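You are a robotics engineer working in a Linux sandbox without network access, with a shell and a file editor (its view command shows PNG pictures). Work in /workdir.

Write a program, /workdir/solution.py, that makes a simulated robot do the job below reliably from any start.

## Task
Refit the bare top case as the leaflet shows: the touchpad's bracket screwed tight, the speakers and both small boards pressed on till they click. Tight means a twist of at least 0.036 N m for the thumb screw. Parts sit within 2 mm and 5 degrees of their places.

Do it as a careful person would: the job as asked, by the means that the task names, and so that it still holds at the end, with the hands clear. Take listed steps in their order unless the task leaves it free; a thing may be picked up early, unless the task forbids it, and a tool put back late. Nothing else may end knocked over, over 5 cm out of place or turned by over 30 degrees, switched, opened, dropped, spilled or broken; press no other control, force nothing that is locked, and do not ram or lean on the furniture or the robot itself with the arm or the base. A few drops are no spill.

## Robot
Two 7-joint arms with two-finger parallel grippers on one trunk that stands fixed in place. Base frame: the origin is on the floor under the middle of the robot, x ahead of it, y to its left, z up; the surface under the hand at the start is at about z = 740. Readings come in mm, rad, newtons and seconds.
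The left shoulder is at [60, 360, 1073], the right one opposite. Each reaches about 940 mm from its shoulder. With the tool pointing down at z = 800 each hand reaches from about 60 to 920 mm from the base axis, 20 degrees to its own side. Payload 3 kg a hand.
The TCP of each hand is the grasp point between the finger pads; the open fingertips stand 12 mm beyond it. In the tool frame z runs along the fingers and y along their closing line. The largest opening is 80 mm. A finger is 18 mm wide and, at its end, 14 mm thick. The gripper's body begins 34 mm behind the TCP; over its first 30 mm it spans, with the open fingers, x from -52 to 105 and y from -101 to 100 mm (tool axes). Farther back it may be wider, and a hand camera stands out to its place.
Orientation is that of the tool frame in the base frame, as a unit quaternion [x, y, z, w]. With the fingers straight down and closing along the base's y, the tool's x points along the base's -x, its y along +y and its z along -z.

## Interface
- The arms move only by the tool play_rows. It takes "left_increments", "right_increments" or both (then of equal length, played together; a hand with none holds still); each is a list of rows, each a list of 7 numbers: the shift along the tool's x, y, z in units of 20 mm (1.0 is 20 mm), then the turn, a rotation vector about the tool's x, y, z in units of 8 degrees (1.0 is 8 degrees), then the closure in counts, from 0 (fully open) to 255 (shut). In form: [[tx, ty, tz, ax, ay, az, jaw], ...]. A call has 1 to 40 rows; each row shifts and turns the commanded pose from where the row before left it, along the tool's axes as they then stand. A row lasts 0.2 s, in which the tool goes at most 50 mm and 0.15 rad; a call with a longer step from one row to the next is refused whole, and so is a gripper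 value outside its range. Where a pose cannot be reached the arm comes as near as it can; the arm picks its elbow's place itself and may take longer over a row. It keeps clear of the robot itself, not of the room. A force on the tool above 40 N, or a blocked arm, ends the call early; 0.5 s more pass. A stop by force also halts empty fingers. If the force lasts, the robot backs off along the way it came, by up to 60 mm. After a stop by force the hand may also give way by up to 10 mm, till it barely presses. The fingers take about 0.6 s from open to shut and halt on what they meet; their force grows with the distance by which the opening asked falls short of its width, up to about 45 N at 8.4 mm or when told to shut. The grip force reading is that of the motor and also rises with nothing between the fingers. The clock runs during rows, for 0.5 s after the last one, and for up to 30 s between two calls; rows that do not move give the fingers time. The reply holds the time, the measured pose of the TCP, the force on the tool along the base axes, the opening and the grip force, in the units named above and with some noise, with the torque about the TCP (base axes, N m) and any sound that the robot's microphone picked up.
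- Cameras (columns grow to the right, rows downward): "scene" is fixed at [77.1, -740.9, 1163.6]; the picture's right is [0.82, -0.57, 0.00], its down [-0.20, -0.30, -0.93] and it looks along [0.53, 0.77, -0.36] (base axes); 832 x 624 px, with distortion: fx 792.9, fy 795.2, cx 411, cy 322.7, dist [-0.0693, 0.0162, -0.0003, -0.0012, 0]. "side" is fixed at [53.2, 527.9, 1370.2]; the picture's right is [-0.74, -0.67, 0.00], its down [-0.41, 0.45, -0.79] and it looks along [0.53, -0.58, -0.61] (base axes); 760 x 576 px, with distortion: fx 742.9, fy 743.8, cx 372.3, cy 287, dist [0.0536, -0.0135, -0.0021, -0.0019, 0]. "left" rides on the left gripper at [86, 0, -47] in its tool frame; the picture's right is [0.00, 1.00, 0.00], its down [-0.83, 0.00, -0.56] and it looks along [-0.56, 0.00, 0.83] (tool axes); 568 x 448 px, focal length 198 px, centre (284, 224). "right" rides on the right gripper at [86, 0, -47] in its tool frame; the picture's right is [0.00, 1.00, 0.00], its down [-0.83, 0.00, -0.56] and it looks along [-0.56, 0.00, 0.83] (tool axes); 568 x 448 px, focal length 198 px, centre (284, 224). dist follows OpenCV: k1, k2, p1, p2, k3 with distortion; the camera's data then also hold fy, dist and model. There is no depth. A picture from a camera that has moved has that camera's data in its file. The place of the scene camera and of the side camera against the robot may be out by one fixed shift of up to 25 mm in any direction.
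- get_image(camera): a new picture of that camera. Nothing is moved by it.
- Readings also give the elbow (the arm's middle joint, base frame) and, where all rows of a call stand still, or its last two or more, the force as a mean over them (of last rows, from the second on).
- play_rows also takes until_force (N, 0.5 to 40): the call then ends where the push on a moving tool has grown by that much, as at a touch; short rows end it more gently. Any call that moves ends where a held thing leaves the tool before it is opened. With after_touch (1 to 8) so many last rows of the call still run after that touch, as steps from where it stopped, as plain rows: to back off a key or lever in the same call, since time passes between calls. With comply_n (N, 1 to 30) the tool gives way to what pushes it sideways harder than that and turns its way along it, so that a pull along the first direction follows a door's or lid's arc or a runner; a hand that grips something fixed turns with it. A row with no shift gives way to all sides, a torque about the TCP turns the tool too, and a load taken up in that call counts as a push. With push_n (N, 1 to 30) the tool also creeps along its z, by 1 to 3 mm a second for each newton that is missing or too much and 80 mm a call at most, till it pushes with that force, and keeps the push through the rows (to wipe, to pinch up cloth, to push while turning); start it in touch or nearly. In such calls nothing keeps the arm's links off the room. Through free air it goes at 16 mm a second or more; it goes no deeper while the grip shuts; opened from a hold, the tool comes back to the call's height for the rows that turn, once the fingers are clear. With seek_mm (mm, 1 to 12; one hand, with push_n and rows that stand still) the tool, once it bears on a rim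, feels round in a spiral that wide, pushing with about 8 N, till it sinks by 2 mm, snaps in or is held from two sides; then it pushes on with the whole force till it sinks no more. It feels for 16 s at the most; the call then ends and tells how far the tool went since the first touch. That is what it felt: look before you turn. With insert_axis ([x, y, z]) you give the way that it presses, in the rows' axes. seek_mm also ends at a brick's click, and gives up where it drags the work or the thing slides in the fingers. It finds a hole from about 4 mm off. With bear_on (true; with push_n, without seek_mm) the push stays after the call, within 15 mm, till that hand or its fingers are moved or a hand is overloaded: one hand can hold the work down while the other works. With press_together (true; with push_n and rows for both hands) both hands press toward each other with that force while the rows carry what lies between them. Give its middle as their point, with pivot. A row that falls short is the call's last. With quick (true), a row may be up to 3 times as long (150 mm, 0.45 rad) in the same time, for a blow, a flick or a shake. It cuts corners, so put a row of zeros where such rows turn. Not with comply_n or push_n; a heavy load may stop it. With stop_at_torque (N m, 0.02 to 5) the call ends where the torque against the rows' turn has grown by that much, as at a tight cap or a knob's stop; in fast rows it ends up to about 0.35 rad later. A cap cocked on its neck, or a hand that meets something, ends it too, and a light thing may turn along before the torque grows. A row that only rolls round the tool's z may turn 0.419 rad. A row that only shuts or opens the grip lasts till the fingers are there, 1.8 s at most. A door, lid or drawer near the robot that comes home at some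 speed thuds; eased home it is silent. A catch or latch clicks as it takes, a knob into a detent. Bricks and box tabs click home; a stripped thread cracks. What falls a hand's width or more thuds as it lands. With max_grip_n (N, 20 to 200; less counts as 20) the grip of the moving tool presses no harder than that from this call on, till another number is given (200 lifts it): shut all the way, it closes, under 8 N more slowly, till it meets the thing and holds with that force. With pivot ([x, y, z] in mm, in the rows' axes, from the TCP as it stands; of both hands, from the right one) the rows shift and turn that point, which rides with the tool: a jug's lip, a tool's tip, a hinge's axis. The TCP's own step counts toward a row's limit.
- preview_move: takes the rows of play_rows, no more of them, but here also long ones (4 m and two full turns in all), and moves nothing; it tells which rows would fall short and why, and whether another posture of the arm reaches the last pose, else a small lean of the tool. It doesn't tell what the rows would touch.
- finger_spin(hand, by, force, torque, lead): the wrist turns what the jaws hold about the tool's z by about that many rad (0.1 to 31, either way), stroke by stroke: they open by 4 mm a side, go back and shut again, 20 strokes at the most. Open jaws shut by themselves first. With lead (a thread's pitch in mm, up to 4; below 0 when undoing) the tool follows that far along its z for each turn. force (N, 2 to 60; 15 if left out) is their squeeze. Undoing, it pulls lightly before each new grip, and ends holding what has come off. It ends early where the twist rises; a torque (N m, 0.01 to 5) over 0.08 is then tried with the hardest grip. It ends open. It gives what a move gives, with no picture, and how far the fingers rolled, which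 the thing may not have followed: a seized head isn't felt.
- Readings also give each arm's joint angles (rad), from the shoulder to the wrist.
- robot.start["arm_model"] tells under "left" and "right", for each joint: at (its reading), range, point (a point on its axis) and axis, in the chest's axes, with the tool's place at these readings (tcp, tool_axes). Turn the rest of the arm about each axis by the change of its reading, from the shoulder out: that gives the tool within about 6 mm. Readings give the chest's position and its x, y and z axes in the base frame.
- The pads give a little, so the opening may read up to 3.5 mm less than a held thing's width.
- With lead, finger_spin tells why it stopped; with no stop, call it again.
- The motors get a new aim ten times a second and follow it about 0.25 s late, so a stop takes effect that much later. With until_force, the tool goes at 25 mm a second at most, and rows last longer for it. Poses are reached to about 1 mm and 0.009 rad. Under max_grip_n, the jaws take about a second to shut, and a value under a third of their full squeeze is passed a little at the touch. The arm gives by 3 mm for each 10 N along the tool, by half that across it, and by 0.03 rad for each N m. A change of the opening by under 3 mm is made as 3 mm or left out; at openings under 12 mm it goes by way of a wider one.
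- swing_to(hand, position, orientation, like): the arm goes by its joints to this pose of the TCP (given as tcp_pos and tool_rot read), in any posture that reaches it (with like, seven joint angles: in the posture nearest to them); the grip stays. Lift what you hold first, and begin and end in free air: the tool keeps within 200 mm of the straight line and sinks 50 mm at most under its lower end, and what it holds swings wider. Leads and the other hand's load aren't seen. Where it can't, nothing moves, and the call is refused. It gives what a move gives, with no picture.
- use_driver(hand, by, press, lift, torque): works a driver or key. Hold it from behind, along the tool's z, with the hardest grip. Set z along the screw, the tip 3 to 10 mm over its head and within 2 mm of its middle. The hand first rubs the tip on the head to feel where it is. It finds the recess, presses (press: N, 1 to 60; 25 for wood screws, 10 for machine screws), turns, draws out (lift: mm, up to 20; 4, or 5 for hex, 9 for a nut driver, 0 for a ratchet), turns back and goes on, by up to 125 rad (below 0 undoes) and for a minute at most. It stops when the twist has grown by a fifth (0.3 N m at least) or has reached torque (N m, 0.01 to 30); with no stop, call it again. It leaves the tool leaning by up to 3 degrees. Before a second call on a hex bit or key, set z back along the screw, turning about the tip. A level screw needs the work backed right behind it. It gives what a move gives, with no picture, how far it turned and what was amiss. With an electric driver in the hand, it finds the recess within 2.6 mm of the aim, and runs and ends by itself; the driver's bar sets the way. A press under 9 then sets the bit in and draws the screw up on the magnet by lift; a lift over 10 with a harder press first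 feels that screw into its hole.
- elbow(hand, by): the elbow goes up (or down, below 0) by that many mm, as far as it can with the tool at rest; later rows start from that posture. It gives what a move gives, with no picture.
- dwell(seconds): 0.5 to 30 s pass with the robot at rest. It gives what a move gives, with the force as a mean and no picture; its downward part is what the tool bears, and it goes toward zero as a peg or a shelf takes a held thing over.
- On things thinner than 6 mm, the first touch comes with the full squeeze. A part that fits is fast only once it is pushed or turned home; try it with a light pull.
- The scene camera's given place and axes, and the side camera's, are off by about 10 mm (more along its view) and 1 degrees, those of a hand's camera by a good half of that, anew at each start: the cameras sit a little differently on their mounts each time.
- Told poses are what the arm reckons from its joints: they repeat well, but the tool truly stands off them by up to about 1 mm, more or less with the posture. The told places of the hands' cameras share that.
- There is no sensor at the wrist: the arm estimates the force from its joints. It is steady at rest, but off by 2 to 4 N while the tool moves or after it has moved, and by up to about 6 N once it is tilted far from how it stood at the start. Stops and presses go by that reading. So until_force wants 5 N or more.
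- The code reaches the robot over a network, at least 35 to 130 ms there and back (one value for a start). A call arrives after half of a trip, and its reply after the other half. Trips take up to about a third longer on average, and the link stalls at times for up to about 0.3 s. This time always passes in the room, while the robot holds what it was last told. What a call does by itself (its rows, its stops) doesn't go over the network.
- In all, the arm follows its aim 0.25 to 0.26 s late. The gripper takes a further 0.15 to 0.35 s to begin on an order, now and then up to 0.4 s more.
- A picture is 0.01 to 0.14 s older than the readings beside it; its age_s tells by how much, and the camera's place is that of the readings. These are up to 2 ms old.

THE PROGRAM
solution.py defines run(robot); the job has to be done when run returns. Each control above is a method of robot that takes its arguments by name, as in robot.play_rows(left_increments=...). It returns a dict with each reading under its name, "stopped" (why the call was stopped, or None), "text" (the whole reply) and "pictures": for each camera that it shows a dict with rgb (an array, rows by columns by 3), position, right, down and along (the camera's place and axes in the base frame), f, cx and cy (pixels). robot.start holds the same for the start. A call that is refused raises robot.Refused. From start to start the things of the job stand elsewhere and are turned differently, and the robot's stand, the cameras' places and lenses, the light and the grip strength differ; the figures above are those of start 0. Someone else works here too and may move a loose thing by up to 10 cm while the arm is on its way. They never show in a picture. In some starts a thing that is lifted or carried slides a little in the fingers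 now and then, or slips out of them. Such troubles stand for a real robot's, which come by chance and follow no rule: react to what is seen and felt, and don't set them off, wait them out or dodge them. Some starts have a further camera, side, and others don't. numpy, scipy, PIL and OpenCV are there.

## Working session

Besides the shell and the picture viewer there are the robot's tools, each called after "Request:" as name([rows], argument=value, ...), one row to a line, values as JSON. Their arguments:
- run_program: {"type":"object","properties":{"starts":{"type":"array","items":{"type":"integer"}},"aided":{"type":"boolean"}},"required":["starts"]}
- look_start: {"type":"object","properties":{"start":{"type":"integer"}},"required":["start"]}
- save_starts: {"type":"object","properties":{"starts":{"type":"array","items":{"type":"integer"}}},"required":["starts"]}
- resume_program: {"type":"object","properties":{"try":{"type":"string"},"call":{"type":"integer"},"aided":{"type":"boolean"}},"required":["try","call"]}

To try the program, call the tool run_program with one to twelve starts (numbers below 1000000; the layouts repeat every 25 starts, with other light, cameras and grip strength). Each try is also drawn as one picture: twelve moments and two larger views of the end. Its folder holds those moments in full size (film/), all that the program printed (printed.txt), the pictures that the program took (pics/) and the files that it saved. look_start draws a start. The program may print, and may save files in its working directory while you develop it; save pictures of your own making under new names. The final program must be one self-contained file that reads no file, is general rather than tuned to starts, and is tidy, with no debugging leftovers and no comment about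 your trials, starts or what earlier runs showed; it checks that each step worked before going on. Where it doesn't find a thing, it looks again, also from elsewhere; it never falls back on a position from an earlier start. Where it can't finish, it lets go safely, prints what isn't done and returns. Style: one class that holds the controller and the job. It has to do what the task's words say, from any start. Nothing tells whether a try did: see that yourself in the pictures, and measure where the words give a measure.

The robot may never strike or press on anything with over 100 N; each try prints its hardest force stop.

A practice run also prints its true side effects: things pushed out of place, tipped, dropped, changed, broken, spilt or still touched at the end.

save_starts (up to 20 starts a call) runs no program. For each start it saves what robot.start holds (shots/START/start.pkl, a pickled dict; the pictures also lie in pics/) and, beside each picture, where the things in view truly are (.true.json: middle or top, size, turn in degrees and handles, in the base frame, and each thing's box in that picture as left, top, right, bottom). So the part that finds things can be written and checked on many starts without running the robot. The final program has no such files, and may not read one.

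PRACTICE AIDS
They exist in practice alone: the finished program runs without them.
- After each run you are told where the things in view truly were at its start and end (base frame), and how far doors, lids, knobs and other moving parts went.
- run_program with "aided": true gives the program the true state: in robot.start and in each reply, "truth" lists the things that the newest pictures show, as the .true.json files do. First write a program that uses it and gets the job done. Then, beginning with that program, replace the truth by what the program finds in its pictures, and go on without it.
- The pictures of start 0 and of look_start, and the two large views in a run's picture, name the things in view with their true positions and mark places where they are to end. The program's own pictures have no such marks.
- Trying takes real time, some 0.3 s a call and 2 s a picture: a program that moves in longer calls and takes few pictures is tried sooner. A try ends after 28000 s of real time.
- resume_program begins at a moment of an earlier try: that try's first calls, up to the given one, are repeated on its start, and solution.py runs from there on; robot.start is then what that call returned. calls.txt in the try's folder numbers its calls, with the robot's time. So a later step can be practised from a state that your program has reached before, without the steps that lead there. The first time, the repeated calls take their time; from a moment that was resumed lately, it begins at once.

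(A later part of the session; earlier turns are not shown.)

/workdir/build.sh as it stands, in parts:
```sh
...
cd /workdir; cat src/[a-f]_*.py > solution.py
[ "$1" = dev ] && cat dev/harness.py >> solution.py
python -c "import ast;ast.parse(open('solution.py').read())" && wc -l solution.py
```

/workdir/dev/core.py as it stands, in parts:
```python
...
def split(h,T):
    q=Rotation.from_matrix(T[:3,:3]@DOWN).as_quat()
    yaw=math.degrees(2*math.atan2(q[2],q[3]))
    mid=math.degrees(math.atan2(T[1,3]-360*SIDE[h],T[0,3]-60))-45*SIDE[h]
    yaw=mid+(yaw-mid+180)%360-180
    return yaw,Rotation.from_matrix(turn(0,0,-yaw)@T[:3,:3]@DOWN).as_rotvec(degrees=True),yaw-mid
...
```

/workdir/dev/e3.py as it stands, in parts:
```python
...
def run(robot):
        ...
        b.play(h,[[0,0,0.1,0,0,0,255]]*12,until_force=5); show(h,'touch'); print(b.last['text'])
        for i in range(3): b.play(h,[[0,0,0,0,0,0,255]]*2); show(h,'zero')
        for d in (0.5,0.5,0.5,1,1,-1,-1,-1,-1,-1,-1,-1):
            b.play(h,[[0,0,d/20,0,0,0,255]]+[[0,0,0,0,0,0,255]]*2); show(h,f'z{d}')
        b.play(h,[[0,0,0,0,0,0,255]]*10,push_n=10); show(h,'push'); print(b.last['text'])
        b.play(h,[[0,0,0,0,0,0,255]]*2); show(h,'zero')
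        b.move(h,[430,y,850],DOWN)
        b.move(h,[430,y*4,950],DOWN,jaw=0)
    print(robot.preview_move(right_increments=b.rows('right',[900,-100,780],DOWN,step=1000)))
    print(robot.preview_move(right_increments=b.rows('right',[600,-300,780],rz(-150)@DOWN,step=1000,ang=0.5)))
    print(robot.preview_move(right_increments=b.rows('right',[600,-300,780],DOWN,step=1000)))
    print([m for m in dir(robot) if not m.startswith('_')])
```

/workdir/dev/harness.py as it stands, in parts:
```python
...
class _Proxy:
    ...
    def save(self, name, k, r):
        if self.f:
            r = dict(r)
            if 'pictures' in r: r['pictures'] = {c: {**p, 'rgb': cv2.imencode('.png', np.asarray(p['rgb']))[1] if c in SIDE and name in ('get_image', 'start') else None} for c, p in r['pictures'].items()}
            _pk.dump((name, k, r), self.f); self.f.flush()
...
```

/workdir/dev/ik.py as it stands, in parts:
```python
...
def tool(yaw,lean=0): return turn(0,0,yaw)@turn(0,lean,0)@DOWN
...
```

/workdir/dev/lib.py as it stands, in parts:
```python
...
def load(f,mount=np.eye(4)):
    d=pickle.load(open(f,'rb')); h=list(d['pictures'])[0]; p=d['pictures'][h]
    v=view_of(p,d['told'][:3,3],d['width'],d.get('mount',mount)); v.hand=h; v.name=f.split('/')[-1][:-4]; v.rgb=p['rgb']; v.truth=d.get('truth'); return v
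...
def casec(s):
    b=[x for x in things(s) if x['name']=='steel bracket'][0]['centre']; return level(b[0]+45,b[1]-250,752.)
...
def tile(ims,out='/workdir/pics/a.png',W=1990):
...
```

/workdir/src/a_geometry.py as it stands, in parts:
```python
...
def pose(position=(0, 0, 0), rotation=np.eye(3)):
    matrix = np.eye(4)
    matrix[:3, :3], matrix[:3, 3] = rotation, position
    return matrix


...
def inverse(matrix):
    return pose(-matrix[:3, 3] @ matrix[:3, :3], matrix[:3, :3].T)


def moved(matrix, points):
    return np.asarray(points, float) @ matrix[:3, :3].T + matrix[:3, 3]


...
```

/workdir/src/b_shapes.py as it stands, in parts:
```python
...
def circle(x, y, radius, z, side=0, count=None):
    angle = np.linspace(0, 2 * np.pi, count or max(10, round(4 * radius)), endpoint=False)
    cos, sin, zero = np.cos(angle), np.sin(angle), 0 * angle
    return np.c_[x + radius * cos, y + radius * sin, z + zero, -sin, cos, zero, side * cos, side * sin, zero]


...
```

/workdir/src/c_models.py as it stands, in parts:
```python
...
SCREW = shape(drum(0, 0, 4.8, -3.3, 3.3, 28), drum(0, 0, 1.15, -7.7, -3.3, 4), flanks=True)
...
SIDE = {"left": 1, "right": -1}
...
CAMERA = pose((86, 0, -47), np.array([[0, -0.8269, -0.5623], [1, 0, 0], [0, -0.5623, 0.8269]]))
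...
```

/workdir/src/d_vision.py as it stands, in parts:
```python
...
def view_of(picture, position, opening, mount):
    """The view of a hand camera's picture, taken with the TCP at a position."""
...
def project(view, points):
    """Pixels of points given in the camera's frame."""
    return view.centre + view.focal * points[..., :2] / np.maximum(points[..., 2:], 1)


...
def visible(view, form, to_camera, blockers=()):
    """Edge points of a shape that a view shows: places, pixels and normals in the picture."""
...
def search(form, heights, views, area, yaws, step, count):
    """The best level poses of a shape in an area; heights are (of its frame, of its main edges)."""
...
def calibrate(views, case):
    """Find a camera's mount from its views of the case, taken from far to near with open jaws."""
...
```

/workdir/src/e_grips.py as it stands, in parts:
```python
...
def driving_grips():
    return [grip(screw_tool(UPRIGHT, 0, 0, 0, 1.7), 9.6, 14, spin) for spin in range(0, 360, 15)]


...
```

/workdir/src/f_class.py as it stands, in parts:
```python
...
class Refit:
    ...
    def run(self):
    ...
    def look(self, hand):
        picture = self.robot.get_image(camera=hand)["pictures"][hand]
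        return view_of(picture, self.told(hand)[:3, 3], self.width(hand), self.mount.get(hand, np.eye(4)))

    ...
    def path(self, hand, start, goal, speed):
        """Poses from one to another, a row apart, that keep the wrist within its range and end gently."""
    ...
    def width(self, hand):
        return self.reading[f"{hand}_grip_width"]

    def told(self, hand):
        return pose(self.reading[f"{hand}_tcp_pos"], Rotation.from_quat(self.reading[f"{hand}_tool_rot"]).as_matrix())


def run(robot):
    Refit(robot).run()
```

```bash
cd /workdir/runs/014_start13; awk '$1>=299 && $1<=600' log.txt | cut -c1-230 | grep -v "image left\|image right\| settle \|  fit CASE\| [lr] 1 <" | grep -v "confirm\|recognise screw\|fit_screw" | head -190
```

```text
 299.1     #189 r 5 <-174.5 32.2 12.0 y89.8 t0.1> w 13.6 F [0.3, -0.3, 0.9] until_force=6 
 300.7    #190 r 3 <-174.7 32.9 16.3 y90.2 t0.2> w 0.0 F [0.2, -3.1, 5.6]  stopped in row 1 (right hand): the force on the tool passed its limit at 40 N (the readings are from after the stop); the commanded pose is now the measure
 301.9   pick !! RuntimeError('the fingers have missed it')
 301.9  fasten !! RuntimeError('the fingers have missed it')
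 301.9  #191 r 3 <-174.7 32.8 16.4 y90.2 t0.2> w 5.8 F [1.7, -1.4, -1.1]  
 303.7  #192 r 4 <-175.3 33.0 38.9 y90.2 t0.1> w 6.1 F [2.4, -0.8, -2.3]  
 305.1  fasten <-32.1 54.5 10.5 y0.0 t0.0>
 305.1   make_room screw<-174.4 32.1 1.9 y0.1 t0.1> <-32.1 54.5 10.5 y0.0 t0.0>
 305.1   examine screw<-174.4 32.1 1.9 y0.1 t0.1>
 305.1    #193 r 3 <-182.3 76.6 39.5 y100.0 t0.3> w 79.5 F [-0.3, -1.3, -0.8]  
 306.5    #195 r 18 <-132.6 16.3 41.2 y-19.8 t0.2> w 79.5 F [0.0, 0.9, 0.2]  
 310.8    #197 r 10 <-208.4 3.2 41.6 y40.2 t0.3> w 79.5 F [1.5, -2.5, -1.3]  
 313.6     screw_spots [. . .] [4] 2 screw<-174.4 32.1 1.9 y0.1 t0.1> -> [[454.46  -4.84 754.19] [518.96 104.66 754.19]] 
 313.6    recognise -> <-168.5 26.0 -0.9 y12.6 t89.9> 
 313.6   set_aside screw<-168.5 26.0 -0.9 y12.6 t89.9>
 313.6    plan screw<-168.5 26.0 -0.9 y12.6 t89.9> [.] -> None 
 313.6    plan screw<-168.5 26.0 -0.9 y12.6 t89.9> [240] [72] -> None 
 313.6    sweep screw<-168.5 26.0 -0.9 y12.6 t89.9>
 313.6     #199 r 12 <-223.5 -401.5 224.5 y20.1 t0.1> w 79.5 F [0.0, 0.4, -2.7]  
 332.5     #200 l 13 <-193.5 25.1 38.2 y-90.2 t0.3> w 0.0 F [0.4, 0.3, -1.5]  
 335.7     come_down left <-191.0 25.9 12.4 y-89.9 t0.1>
 335.7       #201 l 3 <-191.3 26.6 22.3 y-90.1 t0.4> w 0.0 F [1.0, 1.7, -2.5]  
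 341.0      #207 l 5 <-190.8 26.1 12.2 y-90.1 t0.4> w 0.0 F [1.4, 2.2, -1.8] until_force=6 
 342.6     #208 l 7 <-175.6 25.8 12.3 y-90.1 t0.4> w 0.0 F [-0.3, 2.3, -0.9] until_force=10 
 344.5     #209 l 2 <-179.3 26.4 12.0 y-90.1 t0.4> w 0.0 F [0.7, 1.9, -0.7]  
 345.5     #210 l 4 <-179.9 26.1 37.5 y-90.1 t0.4> w 0.0 F [0.0, 1.6, -2.6]  
 346.9  fasten -> False 
 346.9  fasten <-32.1 54.5 10.5 y0.0 t0.0>
 346.9   make_room screw<-156.5 26.0 -0.9 y12.6 t89.9> <-32.1 54.5 10.5 y0.0 t0.0>
 346.9   examine screw<-156.5 26.0 -0.9 y12.6 t89.9>
 346.9    #211 l 3 <-148.7 -18.6 39.0 y-80.2 t0.3> w 80.0 F [1.5, 3.0, -1.1]  
 348.3    #213 l 18 <-199.2 41.7 39.5 y159.6 t0.3> w 80.0 F [0.8, 1.3, -0.9]  
 352.6    #215 l 10 <-122.1 54.6 39.1 y-140.0 t0.5> w 80.0 F [-0.3, 2.3, -2.6]  
 355.3    recognise -> <-154.9 27.8 0.8 y24.5 t89.9> 
 355.3   set_aside screw<-154.9 27.8 0.8 y24.5 t89.9>
 355.3    plan screw<-154.9 27.8 0.8 y24.5 t89.9> [.] -> plan(left c2.5 w2.3 None) 
 355.3    pick screw<-154.9 27.8 0.8 y24.5 t89.9> plan(left c2.5 w2.3 None)
 355.3     #217 l 26 <-166.2 22.5 34.9 y24.2 t0.3> w 7.8 F [0.4, 0.6, -1.2]  
 361.5      fit screw <-154.9 27.8 0.8 y24.5 t89.9> [4] [1.  1.  1.  3.1 0.1 0.1] [4] [10] -> [<-154.9 27.7 0.6 y24.2 t89.9> 0.79] 
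 361.5      fit screw <-154.9 27.7 0.6 y24.2 t89.9> [.] [6] [1.50 1.50] [10] -> [<-154.9 27.7 0.6 y24.2 t89.9> 0.84] 
 361.5     come_down left <-167.8 21.9 9.3 y24.2 t0.1>
 361.5       #219 l 3 <-167.4 21.6 19.4 y24.1 t0.3> w 7.8 F [1.8, 0.9, -0.8]  
 366.8      #225 l 5 <-167.5 21.8 9.7 y24.1 t0.3> w 7.8 F [-0.4, 2.2, -0.2] until_force=6 
 368.4     #226 l 4 <-165.4 22.8 9.8 y24.2 t0.3> w 7.8 F [-0.4, 2.3, -1.4]  
 369.8     #227 l 3 <-165.4 22.7 9.8 y24.2 t0.3> w 1.2 F [0.0, 2.2, -1.2]  
 371.6     lift left
 371.6      #228 l 4 <-165.1 22.5 21.5 y24.2 t0.3> w 1.2 F [-0.3, 1.8, -2.2] until_force=15 
 373.1      #229 l 2 <-165.2 23.0 34.6 y24.1 t0.3> w 1.2 F [-1.3, 2.0, -1.1]  
 374.1    hand_over 
 374.1     #230 l 17 <-149.6 41.9 114.4 y-89.8 t0.4> w 1.2 F [1.0, 0.8, -2.4]  
 378.1     #231 r 20 <-151.1 -40.9 106.7 y-90.2 t90.3> w 23.8 F [2.6, -0.8, -4.0]  
 382.7      #232 r 6 <-150.4 9.1 106.2 y-90.2 t90.2> w 23.8 F [2.2, -1.6, -2.6]  
 388.5     #238 r 5 <-150.2 19.1 106.0 y-90.2 t90.2> w 23.8 F [2.2, -1.3, -3.1] until_force=6 
 390.1     #239 r 3 <-150.3 19.0 106.0 y-90.2 t90.2> w 8.4 F [1.7, -1.0, -3.1]  
 391.7     #240 l 3 <-149.1 41.8 114.3 y-89.8 t0.4> w 20.3 F [0.2, 1.0, -2.4]  
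 393.3     #241 l 5 <-149.5 102.7 114.0 y-89.9 t0.4> w 20.3 F [-0.7, 0.5, -1.8]  
 394.9    put_down 
 394.9     set_down <-175.0 30.0 3.7 y90.0 t0.0>
 394.9      #242 l 11 <-223.7 460.5 228.4 y-20.3 t0.2> w 20.3 F [-0.5, 1.3, -2.5]  
 397.7      #243 r 28 <-174.7 30.1 39.9 y90.2 t0.2> w 8.4 F [0.9, -1.8, -0.2]  
 403.9      #244 r 3 <-175.4 30.2 20.0 y90.2 t0.3> w 8.4 F [-0.7, -1.3, 0.8]  
 405.1      #245 r 9 <-174.5 29.9 13.1 y90.1 t0.1> w 8.4 F [-1.1, -1.3, 0.2] until_force=6 stopped in row 7 (right hand): FORCE
 407.2      release 
 407.2       #246 r 3 <-174.5 30.0 13.1 y90.1 t0.1> w 14.5 F [-1.2, -1.4, 0.0]  
 408.8       #247 r 4 <-175.2 30.0 38.8 y90.1 t0.1> w 14.5 F [1.0, -0.8, -2.7]  
 410.2  fasten -> False 
 410.2  fasten <-32.1 54.5 10.5 y0.0 t0.0>
 410.2   make_room screw<-174.5 30.0 2.5 y90.1 t0.2> <-32.1 54.5 10.5 y0.0 t0.0>
 410.2   examine screw<-174.5 30.0 2.5 y90.1 t0.2>
 410.2    #248 r 3 <-182.4 74.4 42.9 y100.3 t0.3> w 80.0 F [0.8, -2.4, -0.4]  
 411.9    #250 r 18 <-132.3 15.0 42.8 y-19.7 t0.5> w 80.0 F [0.4, 0.2, -2.2]  
 416.3    #252 r 10 <-208.7 0.7 42.4 y40.1 t0.5> w 80.0 F [1.8, 0.7, 0.0]  
 419.0    recognise -> <-174.6 32.0 2.2 y0.1 t0.1> 
 419.0   plan screw<-174.6 32.0 2.2 y0.1 t0.1> [24] [[<-32.2 54.5 10.5 y0.0 t0.0> 0]] -> plan(right c1.5 w9.6 <-32.2 54.5 10.5 y0.0 t0.0>) 
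 419.0   pick screw<-174.6 32.0 2.2 y0.1 t0.1> plan(right c1.5 w9.6 <-32.2 54.5 10.5 y0.0 t0.0>)
 419.0    #254 r 9 <-174.6 32.1 38.2 y90.2 t0.3> w 13.9 F [0.7, -1.5, 0.3]  
 421.8     fit screw <-174.6 32.0 2.2 y0.1 t0.1> [4] [1.  1.  1.  0.1 0.1 0.1] [4] [10] -> [<-174.6 32.1 2.0 y0.1 t0.1> 0.69] 
 421.8     fit screw <-174.6 32.1 2.0 y0.1 t0.1> [.] [6] [1.50 1.50] [10] -> [<-174.6 32.1 1.9 y0.1 t0.1> 0.63] 
 421.8    come_down right <-174.6 32.0 12.6 y90.1 t0.1>
 421.8      #256 r 3 <-174.9 32.1 23.2 y90.0 t0.3> w 13.9 F [1.1, -0.3, 2.5]  
 427.1     #262 r 5 <-174.3 31.7 13.0 y90.2 t0.3> w 13.9 F [0.4, -2.0, 0.9] until_force=6 
 428.7    #263 r 3 <-174.3 31.7 13.0 y90.2 t0.3> w 8.4 F [0.3, -1.9, 1.1]  
 430.1    lift right
 430.1     #264 r 4 <-174.8 32.0 24.6 y90.0 t0.3> w 8.4 F [0.9, -1.2, -0.7] until_force=15 
 431.5     #265 r 2 <-174.7 32.2 37.8 y90.0 t0.3> w 8.4 F [0.6, -3.1, -2.3]  
 432.5   line_up <-32.1 54.5 10.5 y0.0 t0.0>
 432.5    #266 r 14 <-33.1 55.0 46.0 y0.3 t0.2> w 8.4 F [1.1, -0.2, -0.3]  
 435.9    refit_grip .
 435.9     fit screw <-32.8 55.1 35.0 y0.4 t0.2> [.] [0.3 0.1 0.3 0.2 0.3 0.2] [1.50 1.50] -> [<-32.6 55.1 35.3 y0.4 t0.2> 0.75] 
 435.9     fit screw <-32.8 55.1 35.0 y0.4 t0.2> [.] [3.01 0.1  3.01 0.2  5.   0.2 ] [7] -> [<-31.7 55.1 34.7 y0.4 t0.5> 0.84] 
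 435.9    refit_case [.]
 435.9    #268 r 4 <-32.6 54.7 27.1 y0.3 t0.2> w 8.4 F [0.1, -1.7, 1.5]  
 437.4    refit_grip .
 437.4     fit screw <-32.1 54.7 16.3 y0.3 t0.2> [.] [0.3 0.1 0.3 0.2 0.3 0.2] [1.50 1.50] -> [<-32.1 54.7 16.3 y0.3 t0.2> 0.76] 
 437.4     fit screw <-32.1 54.7 16.3 y0.3 t0.2> [.] [3.01 0.1  3.01 0.2  5.   0.2 ] [7] -> [<-31.0 54.7 15.4 y0.3 t0.7> 0.82] 
 437.4    refit_case [.]
 438.4   #271 r 7 <-32.4 54.9 19.5 y0.3 t0.2> w 8.4 F [0.7, -1.7, 4.0] until_force=6 
 440.4   run_down 
 440.4    #272 r 2 <-32.1 55.6 19.7 y-44.5 t0.5> w 8.4 F [3.9, -1.1, 0.0]  
 441.4    #273 r 10 <-32.3 55.7 18.5 y-44.5 t0.4> w 8.7 F [4.8, -0.4, -1.4]  
 445.6    #274 r 10 <-32.3 55.7 18.7 y-44.6 t0.4> w 8.7 F [5.7, 1.0, -0.3]  
 449.9    #275 r 10 <-32.2 55.4 19.0 y-44.2 t0.3> w 8.4 F [6.5, -1.2, 1.3]  
 454.2    #276 r 10 <-32.4 55.9 18.9 y-44.7 t0.4> w 8.4 F [2.6, 3.1, -0.2]  
 457.8    #277 r 10 <-32.6 55.8 18.9 y-44.8 t0.2> w 8.4 F [2.8, 2.3, 0.0]  
 462.1    #278 r 10 <-32.3 55.4 18.9 y-44.7 t0.5> w 8.4 F [2.6, 0.8, -0.6]  
 466.3    #279 r 10 <-32.0 55.4 18.1 y-44.4 t0.4> w 8.7 F [3.5, 0.6, -0.2]  
 469.7    #280 r 10 <-32.7 56.1 18.3 y-44.7 t0.2> w 8.4 F [1.9, 2.3, 0.7]  
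 473.7    #281 r 10 <-32.6 55.9 18.6 y-44.7 t0.3> w 8.4 F [4.2, 3.6, -1.1]  
 477.6    #282 r 10 <-32.1 55.4 18.2 y-44.4 t0.4> w 8.4 F [6.8, 0.3, -0.9]  
 482.0    #283 r 10 <-32.3 55.6 18.4 y-44.9 t0.5> w 8.4 F [3.7, 1.5, -0.6]  
 485.6    #284 r 10 <-32.3 55.5 18.7 y-44.8 t0.5> w 8.4 F [2.2, 2.6, -0.1]  
 489.5    #285 r 10 <-32.2 55.5 18.1 y-44.7 t0.4> w 8.4 F [5.6, 0.6, -1.1]  
 493.3    #286 r 10 <-32.5 55.8 18.7 y-44.7 t0.3> w 8.4 F [0.3, 3.3, -0.8]  
 497.3    #287 r 10 <-32.3 55.6 18.6 y-44.7 t0.3> w 8.4 F [4.9, 1.8, -1.7]  
 501.1    #288 r 10 <-32.3 55.5 18.6 y-44.8 t0.5> w 8.4 F [3.4, 1.5, 0.1]  
 505.4    #289 r 10 <-32.1 55.3 18.8 y-44.4 t0.5> w 8.4 F [3.1, 1.3, -0.3]  
 509.6    #290 r 10 <-32.0 55.3 18.4 y-44.4 t0.5> w 8.4 F [3.2, 1.0, -0.5]  
 513.2   tighten screw<-31.9 55.0 8.7 y-0.0 t0.2>
 513.2    #291 r 3 <-32.0 55.3 18.4 y-44.3 t0.4> w 15.4 F [-0.3, -0.6, -0.3]  
 515.0    #292 r 12 <-33.0 55.2 18.6 y44.0 t0.3> w 15.4 F [1.2, 0.1, -0.9]  
 518.0    #293 r finger_spin <-32.3 55.3 18.1 y-42.1 t0.2> w 15.7 F [1.1, -2.1, -1.0] by=1.5 force=15 torque=0.055 lead=0.5 stops so far: 1, the hardest at 40 N | fingers rolled: 1.501 | strokes: 2
 525.5    #294 r 12 <-32.9 54.6 16.7 y43.6 t0.3> w 15.7 F [-0.3, 0.8, -0.1]  
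 528.5    #295 r finger_spin <-32.2 55.4 17.3 y-33.8 t0.1> w 16.8 F [0.7, -0.5, 0.2] by=1.5 force=15 torque=0.055 lead=0.5 stops so far: 1, the hardest at 40 N | fingers rolled: 1.065 | strokes: 3 | stopped: the twist at the wrist
 542.5    #296 r 4 <-32.1 55.3 42.6 y-33.8 t0.1> w 16.8 F [0.5, -0.9, -0.3]  
 543.9   tighten -> True 
 543.9   head_height right <-32.1 54.5 10.5 y0.0 t0.0>
 543.9    #297 r 4 <10.1 38.8 50.2 y-20.0 t0.3> w 80.0 F [-0.6, 0.2, -1.9]  
 545.4    #299 r 18 <-39.5 98.9 50.7 y100.0 t0.3> w 80.0 F [2.3, -1.6, 0.6]  
 549.7    refit_case [. .]
 549.7    fit HEAD <-32.1 54.5 7.5 y0.0 t0.0> [. .] [6] [2 1.50 1.50] -> [<-32.0 55.1 7.2 y0.0 t0.0> 0.69] 
 549.7    fit HEAD <-32.1 54.5 8.5 y0.0 t0.0> [. .] [6] [2 1.50 1.50] -> [<-32.0 55.0 7.3 y0.0 t0.0> 0.69] 
 549.7    fit HEAD <-32.1 54.5 9.5 y0.0 t0.0> [. .] [6] [2 1.50 1.50] -> [<-32.1 55.1 7.8 y0.0 t0.0> 0.66] 
 549.7    fit HEAD <-32.2 54.5 10.5 y0.0 t0.0> [. .] [6] [2 1.50 1.50] -> [<-32.1 55.2 9.2 y0.0 t0.0> 0.55] 
 549.7    fit HEAD <-32.2 54.5 11.5 y0.0 t0.0> [. .] [6] [2 1.50 1.50] -> [<-32.1 55.2 10.9 y0.0 t0.0> 0.48] 
 549.7   head_height -> 7.17 
 549.7  fasten -> True 
 549.7 persist -> True 
 549.7 persist thumb screw 2 f
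 549.7  fasten <-68.2 54.5 10.5 y0.0 t0.0>
 549.7   make_room screw<-151.5 -95.8 2.3 y-0.2 t0.1> <-68.2 54.5 10.5 y0.0 t0.0>
 549.7   examine screw<-151.5 -95.8 2.3 y-0.2 t0.1>
 549.7    #301 r 6 <-159.3 -51.4 42.2 y99.8 t0.2> w 80.0 F [1.7, 0.5, -0.9]  
 551.8    #303 r 18 <-109.1 -111.4 42.6 y-20.0 t0.1> w 80.0 F [-0.6, -0.7, -0.8]  
 556.1    #305 r 10 <-186.2 -124.4 42.5 y40.1 t0.1> w 80.0 F [1.9, -0.9, -1.7]  
 558.8    recognise -> <-151.8 -95.6 3.1 y-0.2 t0.1> 
 558.8   plan screw<-151.8 -95.6 3.1 y-0.2 t0.1> [24] [[<-68.2 54.5 10.5 y0.0 t0.0> 0]] -> plan(right c2.8 w9.6 <-68.2 54.5 10.5 y0.0 t0.0>) 
 558.8   pick screw<-151.8 -95.6 3.1 y-0.2 t0.1> plan(right c2.8 w9.6 <-68.2 54.5 10.5 y0.0 t0.0>)
 558.8    #307 r 7 <-151.8 -95.2 38.7 y75.1 t0.3> w 14.2 F [0.1, -2.5, -1.4]  
 561.2     fit screw <-151.8 -95.6 3.1 y-0.2 t0.1> [4] [1.  1.  1.  0.1 0.1 0.1] [4] [10] -> [<-151.8 -95.7 3.0 y-0.2 t0.1> 0.74] 
 561.2     fit screw <-151.8 -95.7 3.0 y-0.2 t0.1> [.] [6] [1.50 1.50] [10] -> [<-151.7 -95.7 3.0 y-0.2 t0.1> 0.78] 
 561.2    come_down right <-151.8 -95.7 13.6 y74.8 t0.1>
 561.2      #309 r 3 <-151.3 -95.6 23.6 y75.1 t0.3> w 14.2 F [0.9, -2.3, -1.0]  
 566.5     #315 r 5 <-151.4 -95.5 13.5 y75.1 t0.3> w 14.2 F [0.2, -1.3, 1.0] until_force=6 
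 568.1    #316 r 3 <-151.4 -95.5 13.4 y75.1 t0.3> w 8.4 F [0.3, -1.2, 1.0]  
 569.7    lift right
 569.7     #317 r 4 <-151.6 -95.3 25.0 y75.1 t0.3> w 8.4 F [1.5, -0.8, -3.4] until_force=15 
 571.1     #318 r 2 <-151.5 -95.2 37.9 y75.1 t0.3> w 8.4 F [0.8, -0.1, -2.7]  
 572.1   line_up <-68.2 54.5 10.5 y0.0 t0.0>
 572.1    #319 r 12 <-68.0 55.0 45.9 y0.3 t0.3> w 8.4 F [-1.0, -1.4, -1.6]  
 575.1    refit_grip .
 575.1     fit screw <-68.2 54.9 35.4 y0.1 t0.2> [.] [0.3 0.1 0.3 0.2 0.3 0.2] [1.50 1.50] -> [<-68.0 55.0 35.6 y0.1 t0.2> 0.76] 
 575.1     fit screw <-68.2 54.9 35.4 y0.1 t0.2> [.] [3.  0.1 3.  0.2 5.  0.2] [7] -> [<-67.6 55.0 35.4 y0.1 t0.7> 0.81] 
 575.1    refit_case [.]
 575.1    #321 r 4 <-67.5 55.1 26.1 y0.3 t0.2> w 8.4 F [3.0, -1.8, 0.6]  
 576.6    refit_grip .
 576.6     fit screw <-67.6 55.1 15.8 y0.1 t0.1> [.] [0.3 0.1 0.3 0.2 0.3 0.2] [1.50 1.50] -> [<-67.6 55.1 15.9 y0.1 t0.1> 0.67] 
 576.6     fit screw <-67.6 55.1 15.8 y0.1 t0.1> [.] [3.  0.1 3.  0.2 5.  0.2] [7] -> [<-66.4 55.1 15.0 y0.1 t0.6> 0.72] 
 576.6    refit_case [.]
 581.5   #329 r 7 <-68.1 55.4 19.8 y0.3 t0.3> w 8.4 F [2.5, -0.6, 1.7] until_force=6 stopped in row 7 (right hand): FORCE
 583.4   run_down 
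 583.4    #330 r 2 <-67.8 55.9 19.9 y-44.8 t0.2> w 8.4 F [5.0, 2.6, -1.3]  
 584.4    #331 r 10 <-68.0 56.1 19.6 y-45.3 t0.1> w 8.4 F [2.9, 1.7, -1.9]  
 588.6    #332 r 10 <-68.2 56.3 19.9 y-45.3 t0.0> w 8.4 F [2.7, 1.8, -0.7]  
 592.8    #333 r 10 <-68.0 56.2 19.7 y-45.4 t0.3> w 8.4 F [2.6, 1.6, -1.4]  
 596.5    #334 r 10 <-68.2 56.4 19.6 y-45.0 t0.1> w 8.4 F [2.8, 2.3, -0.8]  
```

```bash
cd /workdir/dev; cat > rep.py <<'E'
"""replay a recorded run; hook(n, job) is called before call n"""
from lib import *
def record(run):
    out=[]; f=open(f'/workdir/runs/{run}/rec.pkl','rb')
    while True:
        try: out.append(pickle.load(f))
        except Exception: break
    return out
def unpack(r):
    r=dict(r)
    if 'pictures' in r: r['pictures']={c:{**p,'rgb':None if p['rgb'] is None else cv2.imdecode(p['rgb'],1)} for c,p in r['pictures'].items()}
    return r
def toldof(r,h): return pose(r[h+'_tcp_pos'],Rotation.from_quat(r[h+'_tool_rot']).as_matrix())
class Run:
    def __init__(s,run):
        s.R=record(run); s.name=run; s.start=int(run.split('start')[1]); s.mount={}; s.case=None
        fn=f'/workdir/runs/{run}/cal.pkl'
        if os.path.exists(fn): s.mount,s.case=pickle.load(open(fn,'rb'))
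        else:
            ims=[i for i,r in enumerate(s.R) if r[0]=='get_image' and i>2]; mount={}; C=[]
            for h in SIDE:
                m,c,sup=calibrate([s.view(i) for i in ims if s.R[i][1]['camera']==h][:5],casec(s.start)); mount[h]=m; C.append(c)
            s.mount,s.case=mount,dict(zip(SIDE,C)); pickle.dump((s.mount,s.case),open(fn,'wb'))
    def last(s,n):
        while s.R[n][0] in('get_image','preview_move') or 'refused' in s.R[n][2]: n-=1
        return s.R[n][2]
    def view(s,n):
        h=s.R[n][1]['camera']; p=unpack(s.R[n][2])['pictures'][h]; r=s.last(n)
        v=view_of(p,np.array(r[h+'_tcp_pos']),r[h+'_grip_width'],s.mount.get(h,np.eye(4))); v.hand=h; v.name=f'{s.name[:3]}/{s.start}#{n}'; v.rgb=p['rgb']; v.truth=s.R[n][2].get('truth'); v.tool=toldof(r,h); return v
    def truth(s,n,name='thumb screw'):
        t=s.R[n][2].get('truth') or []; t=t['things'] if isinstance(t,dict) else t
        return [x for x in t if x['name']==name]
def crop(v,P,r=16,s=300,txt=''):
    q=moved(inverse(v.camera),P); u=project(v,q); k=r*v.focal/q[2]
    M=np.array([[-s/(2*k),0,s/2+u[0]*s/(2*k)],[0,-s/(2*k),s/2+u[1]*s/(2*k)]])
    im=cv2.warpAffine(v.rgb[...,::-1].copy(),M,(s,s),flags=cv2.INTER_CUBIC); im=(255*(im/255.)**0.7).astype(np.uint8); cv2.putText(im,txt or v.name,(3,14),0,0.5,(0,0,255),1); v.M=M; return im
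def draw(im,v,form,T,col=(0,255,255)):
    P,u,n=visible(v,form,inverse(v.camera)@T)
    for q in u@v.M[:,:2].T+v.M[:,2]: cv2.circle(im,(int(round(q[0])),int(round(q[1]))),1,col,-1)
    return im
E
cat > t19.py <<'E'
from rep import *
R=Run('014_start13'); C=R.case['right']; ims=[]
for ns,P in (((118,120,122,124),(-145.2,-65,3)),((179,181,183,185),(-174.4,32.1,2)),((249,251,253,255),(-174.4,32.1,2))):
    for n in ns:
        v=R.view(n); ims.append(crop(v,moved(C,P),14,330))
    print(ns,[(t['centre'],t['tilt'],t.get('foot_top_z')) for t in R.truth(ns[0]) if np.linalg.norm(np.array(t['centre'])-moved(C,P))<9])
for n in (136,267,269,320):
    v=R.view(n); T=v.tool@inverse(driving_grips()[0].tool); ims.append(draw(crop(v,T[:3,3],14,330),v,SCREW,T))
tile(ims,W=1320)
E
python t19.py
```

```text
Traceback (most recent call last):
  File "/workdir/dev/t19.py", line 2, in <module>
    R=Run('014_start13'); C=R.case['right']; ims=[]
  File "/workdir/dev/rep.py", line 16, in __init__
    s.R=record(run); s.name=run; s.start=int(run.split('start')[1]); s.mount={}; s.case=None
        ~~~~~~^^^^^
  File "/workdir/dev/rep.py", line 4, in record
    out=[]; f=open(f'/workdir/runs/{run}/rec.pkl','rb')
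              ~~~~^^^^^^^^^^^^^^^^^^^^^^^^^^^^^^^^^^^^^
FileNotFoundError: [Errno 2] No such file or directory: '/workdir/runs/014_start13/rec.pkl'
```

View /workdir/pics/a.png

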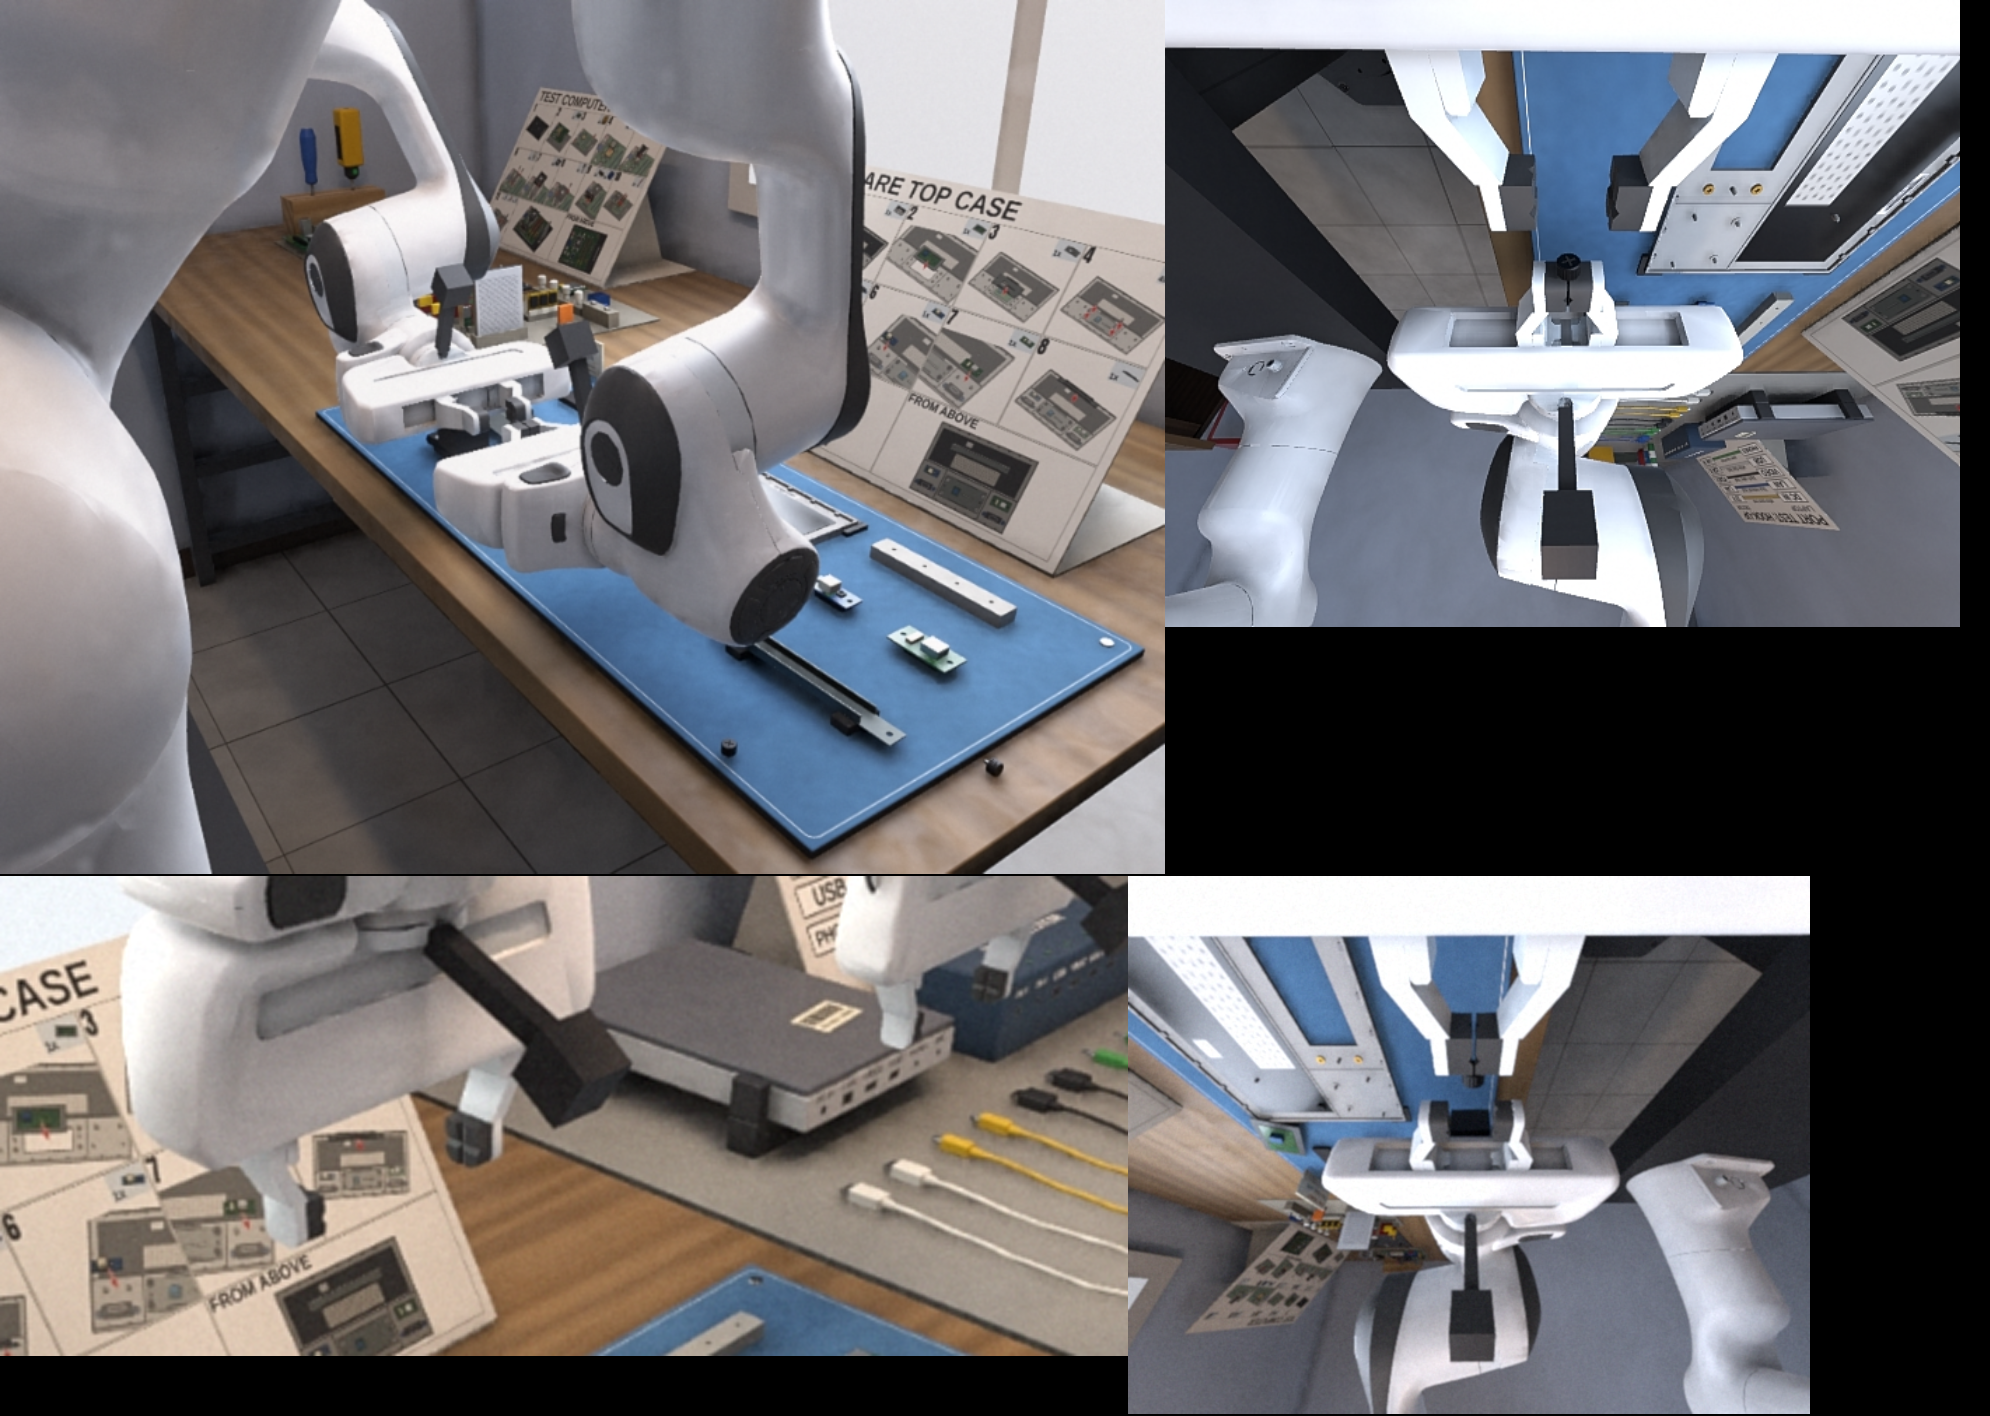

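```bash
cd /workdir/runs; ls -la 014_start13 014_start12; ls 014_start13/pics | wc -l; ls 014_start13/pics | sed -n '9,14p;$p'; cat 014_start13/pics/006_left.json; ls -laS 008_start13 | head -5; du -sh 008_start13 007_start1; cat 014_start13/printed.txt | tail -3
```

```text
014_start12:
total 1576
drwxr-xr-x  4 agent agent    4096 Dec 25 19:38 .
drwxr-xr-x 24 agent agent    4096 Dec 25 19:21 ..
-rw-r--r--  1 agent agent    9389 Jan  1  1970 calls.txt
drwxr-xr-x  2 agent agent    4096 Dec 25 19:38 film
-rw-r--r--  1 agent agent 1424645 Jan  1  1970 film.png
-rw-r--r--  1 agent agent   59271 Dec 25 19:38 log.txt
drwxr-xr-x  2 agent agent   12288 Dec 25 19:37 pics
-rw-r--r--  1 agent agent     503 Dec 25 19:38 printed.txt
-rw-r--r--  1 agent agent   78136 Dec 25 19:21 solution.py

014_start13:
total 1632
drwxr-xr-x  4 agent agent    4096 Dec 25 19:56 .
drwxr-xr-x 24 agent agent    4096 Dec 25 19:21 ..
-rw-r--r--  1 agent agent   15670 Jan  1  1970 calls.txt
drwxr-xr-x  2 agent agent    4096 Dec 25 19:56 film
-rw-r--r--  1 agent agent 1434006 Jan  1  1970 film.png
-rw-r--r--  1 agent agent  100521 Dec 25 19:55 log.txt
drwxr-xr-x  2 agent agent   12288 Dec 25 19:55 pics
-rw-r--r--  1 agent agent     257 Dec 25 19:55 printed.txt
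-rw-r--r--  1 agent agent   78136 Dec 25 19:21 solution.py
290
001_left.json
001_left.png
002_right.json
002_right.png
005_left.json
005_left.png
762_right.png
total 33976
-rw-r--r--  1 agent agent 1430577 Jan  1  1970 film.png
-rw-r--r--  1 agent agent  766335 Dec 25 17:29 br1.pkl
-rw-r--r--  1 agent agent  766335 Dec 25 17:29 br2.pkl
-rw-r--r--  1 agent agent  766335 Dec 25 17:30 br3.pkl
57M	008_start13
30M	007_start1
support bar: no grip reaches the part
The top case is refitted.
t 1288.5 clicks 4 cpu 70cat: 014_start13/pics/006_left.json: No such file or directory
```

```bash
cd /workdir/runs; cat 014_start13/pics/005_left.json; echo; tail -2 014_start13/calls.txt; grep "#" 014_start13/log.txt | tail -2; ls 014_start13/pics | sed -n '20,300p' | grep png | tr '\n' ' ' | cut -c1-700; echo;  grep image 014_start13/log.txt | sed -n '11,40p' | awk '{print $2}' | tr '\n' ' '
```

```text
{"position": [510.2, 263.1, 970.4], "right": [0.0008, 1.0, -0.002], "down": [0.9443, -0.0001, 0.3291], "along": [0.3291, -0.0021, -0.9443], "f": 198.5, "cx": 284.0, "cy": 224.0, "age_s": 0.025}
708 1285.1 s play_rows
709 1288.5 s play_rows
1283.9  #708 l 2 <-224.1 460.3 229.6 y-20.0 t0.2> w 80.0 F [0.7, 1.5, -1.8]  
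1285.1  #709 r 14 <-226.4 -398.9 227.4 y19.7 t0.3> w 80.0 F [0.0, -0.3, -0.2]  
012_left.png 015_left.png 019_right.png 021_right.png 024_right.png 026_right.png 029_right.png 032_right.png 034_right.png 037_right.png 039_right.png 042_right.png 044_right.png 047_right.png 049_right.png 052_right.png 054_right.png 057_right.png 059_right.png 063_left.png 066_left.png 068_left.png 082_left.png 084_left.png 097_left.png 099_left.png 101_left.png 104_left.png 106_left.png 120_left.png 123_left.png 135_left.png 137_left.png 139_left.png 142_left.png 144_left.png 146_left.png 159_left.png 167_left.png 170_left.png 172_left.png 174_left.png 207_right.png 210_right.png 212_right.png 214_right.png 224_right.png 226_right.png 228_right.png 243_left.png 246_left.png 248_left.png 

#22 #24 #26 #28 #30 #32 #34 #36 #38 #40 #42 #44 #46 #48 #51 #53 #55 #67 #69 #80 #82 #84 #86 #88 #101 #103 #114 #116 #118 #120 
```

```bash
cd /workdir/dev; python - <<'E'
s=open('harness.py').read()
s=s.replace("'rgb': cv2.imencode('.png', np.asarray(p['rgb']))[1] if c in SIDE and name in ('get_image', 'start') else None}","'rgb': None}")
open('harness.py','w').write(s)
s=open('rep.py').read()
a=s.index('def record'); b=s.index('def crop')
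s=s[:a]+'''import re
def record(run):
    out=[]
    if not os.path.exists(f'/workdir/runs/{run}/rec.pkl'): return out
    f=open(f'/workdir/runs/{run}/rec.pkl','rb')
    while True:
        try: out.append(pickle.load(f))
        except Exception: break
    return out
def toldof(r,h): return pose(r[h+'_tcp_pos'],Rotation.from_quat(r[h+'_tool_rot']).as_matrix())
class Run:
    def __init__(s,run):
        s.R=record(run); s.name=run; s.start=int(run.split('start')[1]); s.mount={}; s.case=None; s.dir=d=f'/workdir/runs/{run}/'
        pngs=sorted([f for f in os.listdir(d+'pics') if f.endswith('.png') and not f.startswith('000_')],key=lambda f:int(f.split('_')[0])); s.im={}; w={'l':80,'r':80}
        s.lines=open(d+'log.txt').read().split('\\n')
        for l in s.lines:
            if m:=re.search(r'#(\\d+) ([lr]) .* w ([\\d.]+) F',l): w[m[2]]=float(m[3])
            if m:=re.search(r'#(\\d+) image (\\w+)',l): f=pngs[len(s.im)]; assert m[2] in f; s.im[int(m[1])]=(m[2],d+'pics/'+f,w[m[2][0]])
        fn=d+'cal.pkl'
        if os.path.exists(fn): s.mount,s.case=pickle.load(open(fn,'rb'))
        else:
            mount={}; C=[]
            for h in SIDE:
                m,c,sup=calibrate([s.view(i) for i in s.im if i>2 and s.im[i][0]==h][:5],casec(s.start)); mount[h]=m; C.append(c)
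            s.mount,s.case=mount,dict(zip(SIDE,C)); pickle.dump((s.mount,s.case),open(fn,'wb'))
    def picture(s,n):
        h,f,w=s.im[n]; p=dict(s.R[n][2]['pictures'][h]) if s.R else json.load(open(f[:-3]+'json')); p['rgb']=cv2.imread(f)[...,::-1].copy(); return p
    def view(s,n):
        h,f,w=s.im[n]; p=s.picture(n); Rm=np.c_[p['right'],p['down'],p['along']]; tcp=np.array(p['position'])-Rm@CAMERA[:3,:3].T@CAMERA[:3,3]
        if s.R:
            k=n
            while h+'_tcp_pos' not in s.R[k][2]: k-=1
            tcp=np.array(s.R[k][2][h+'_tcp_pos'])
        v=view_of(p,tcp,w,s.mount.get(h,np.eye(4))); v.hand=h; v.name=f'{s.name[:3]}/{s.start}#{n}'; v.rgb=p['rgb']; v.tool=v.told@inverse(CAMERA); return v
    def truth(s,n,name='thumb screw'):
        t=s.R and s.R[n][2].get('truth') or []; t=t['things'] if isinstance(t,dict) else t
        return [x for x in t if x['name']==name]
'''+s[b:]
open('rep.py','w').write(s)
E
python t19.py
```

```text
(118, 120, 122, 124) []
(179, 181, 183, 185) []
(249, 251, 253, 255) []
```

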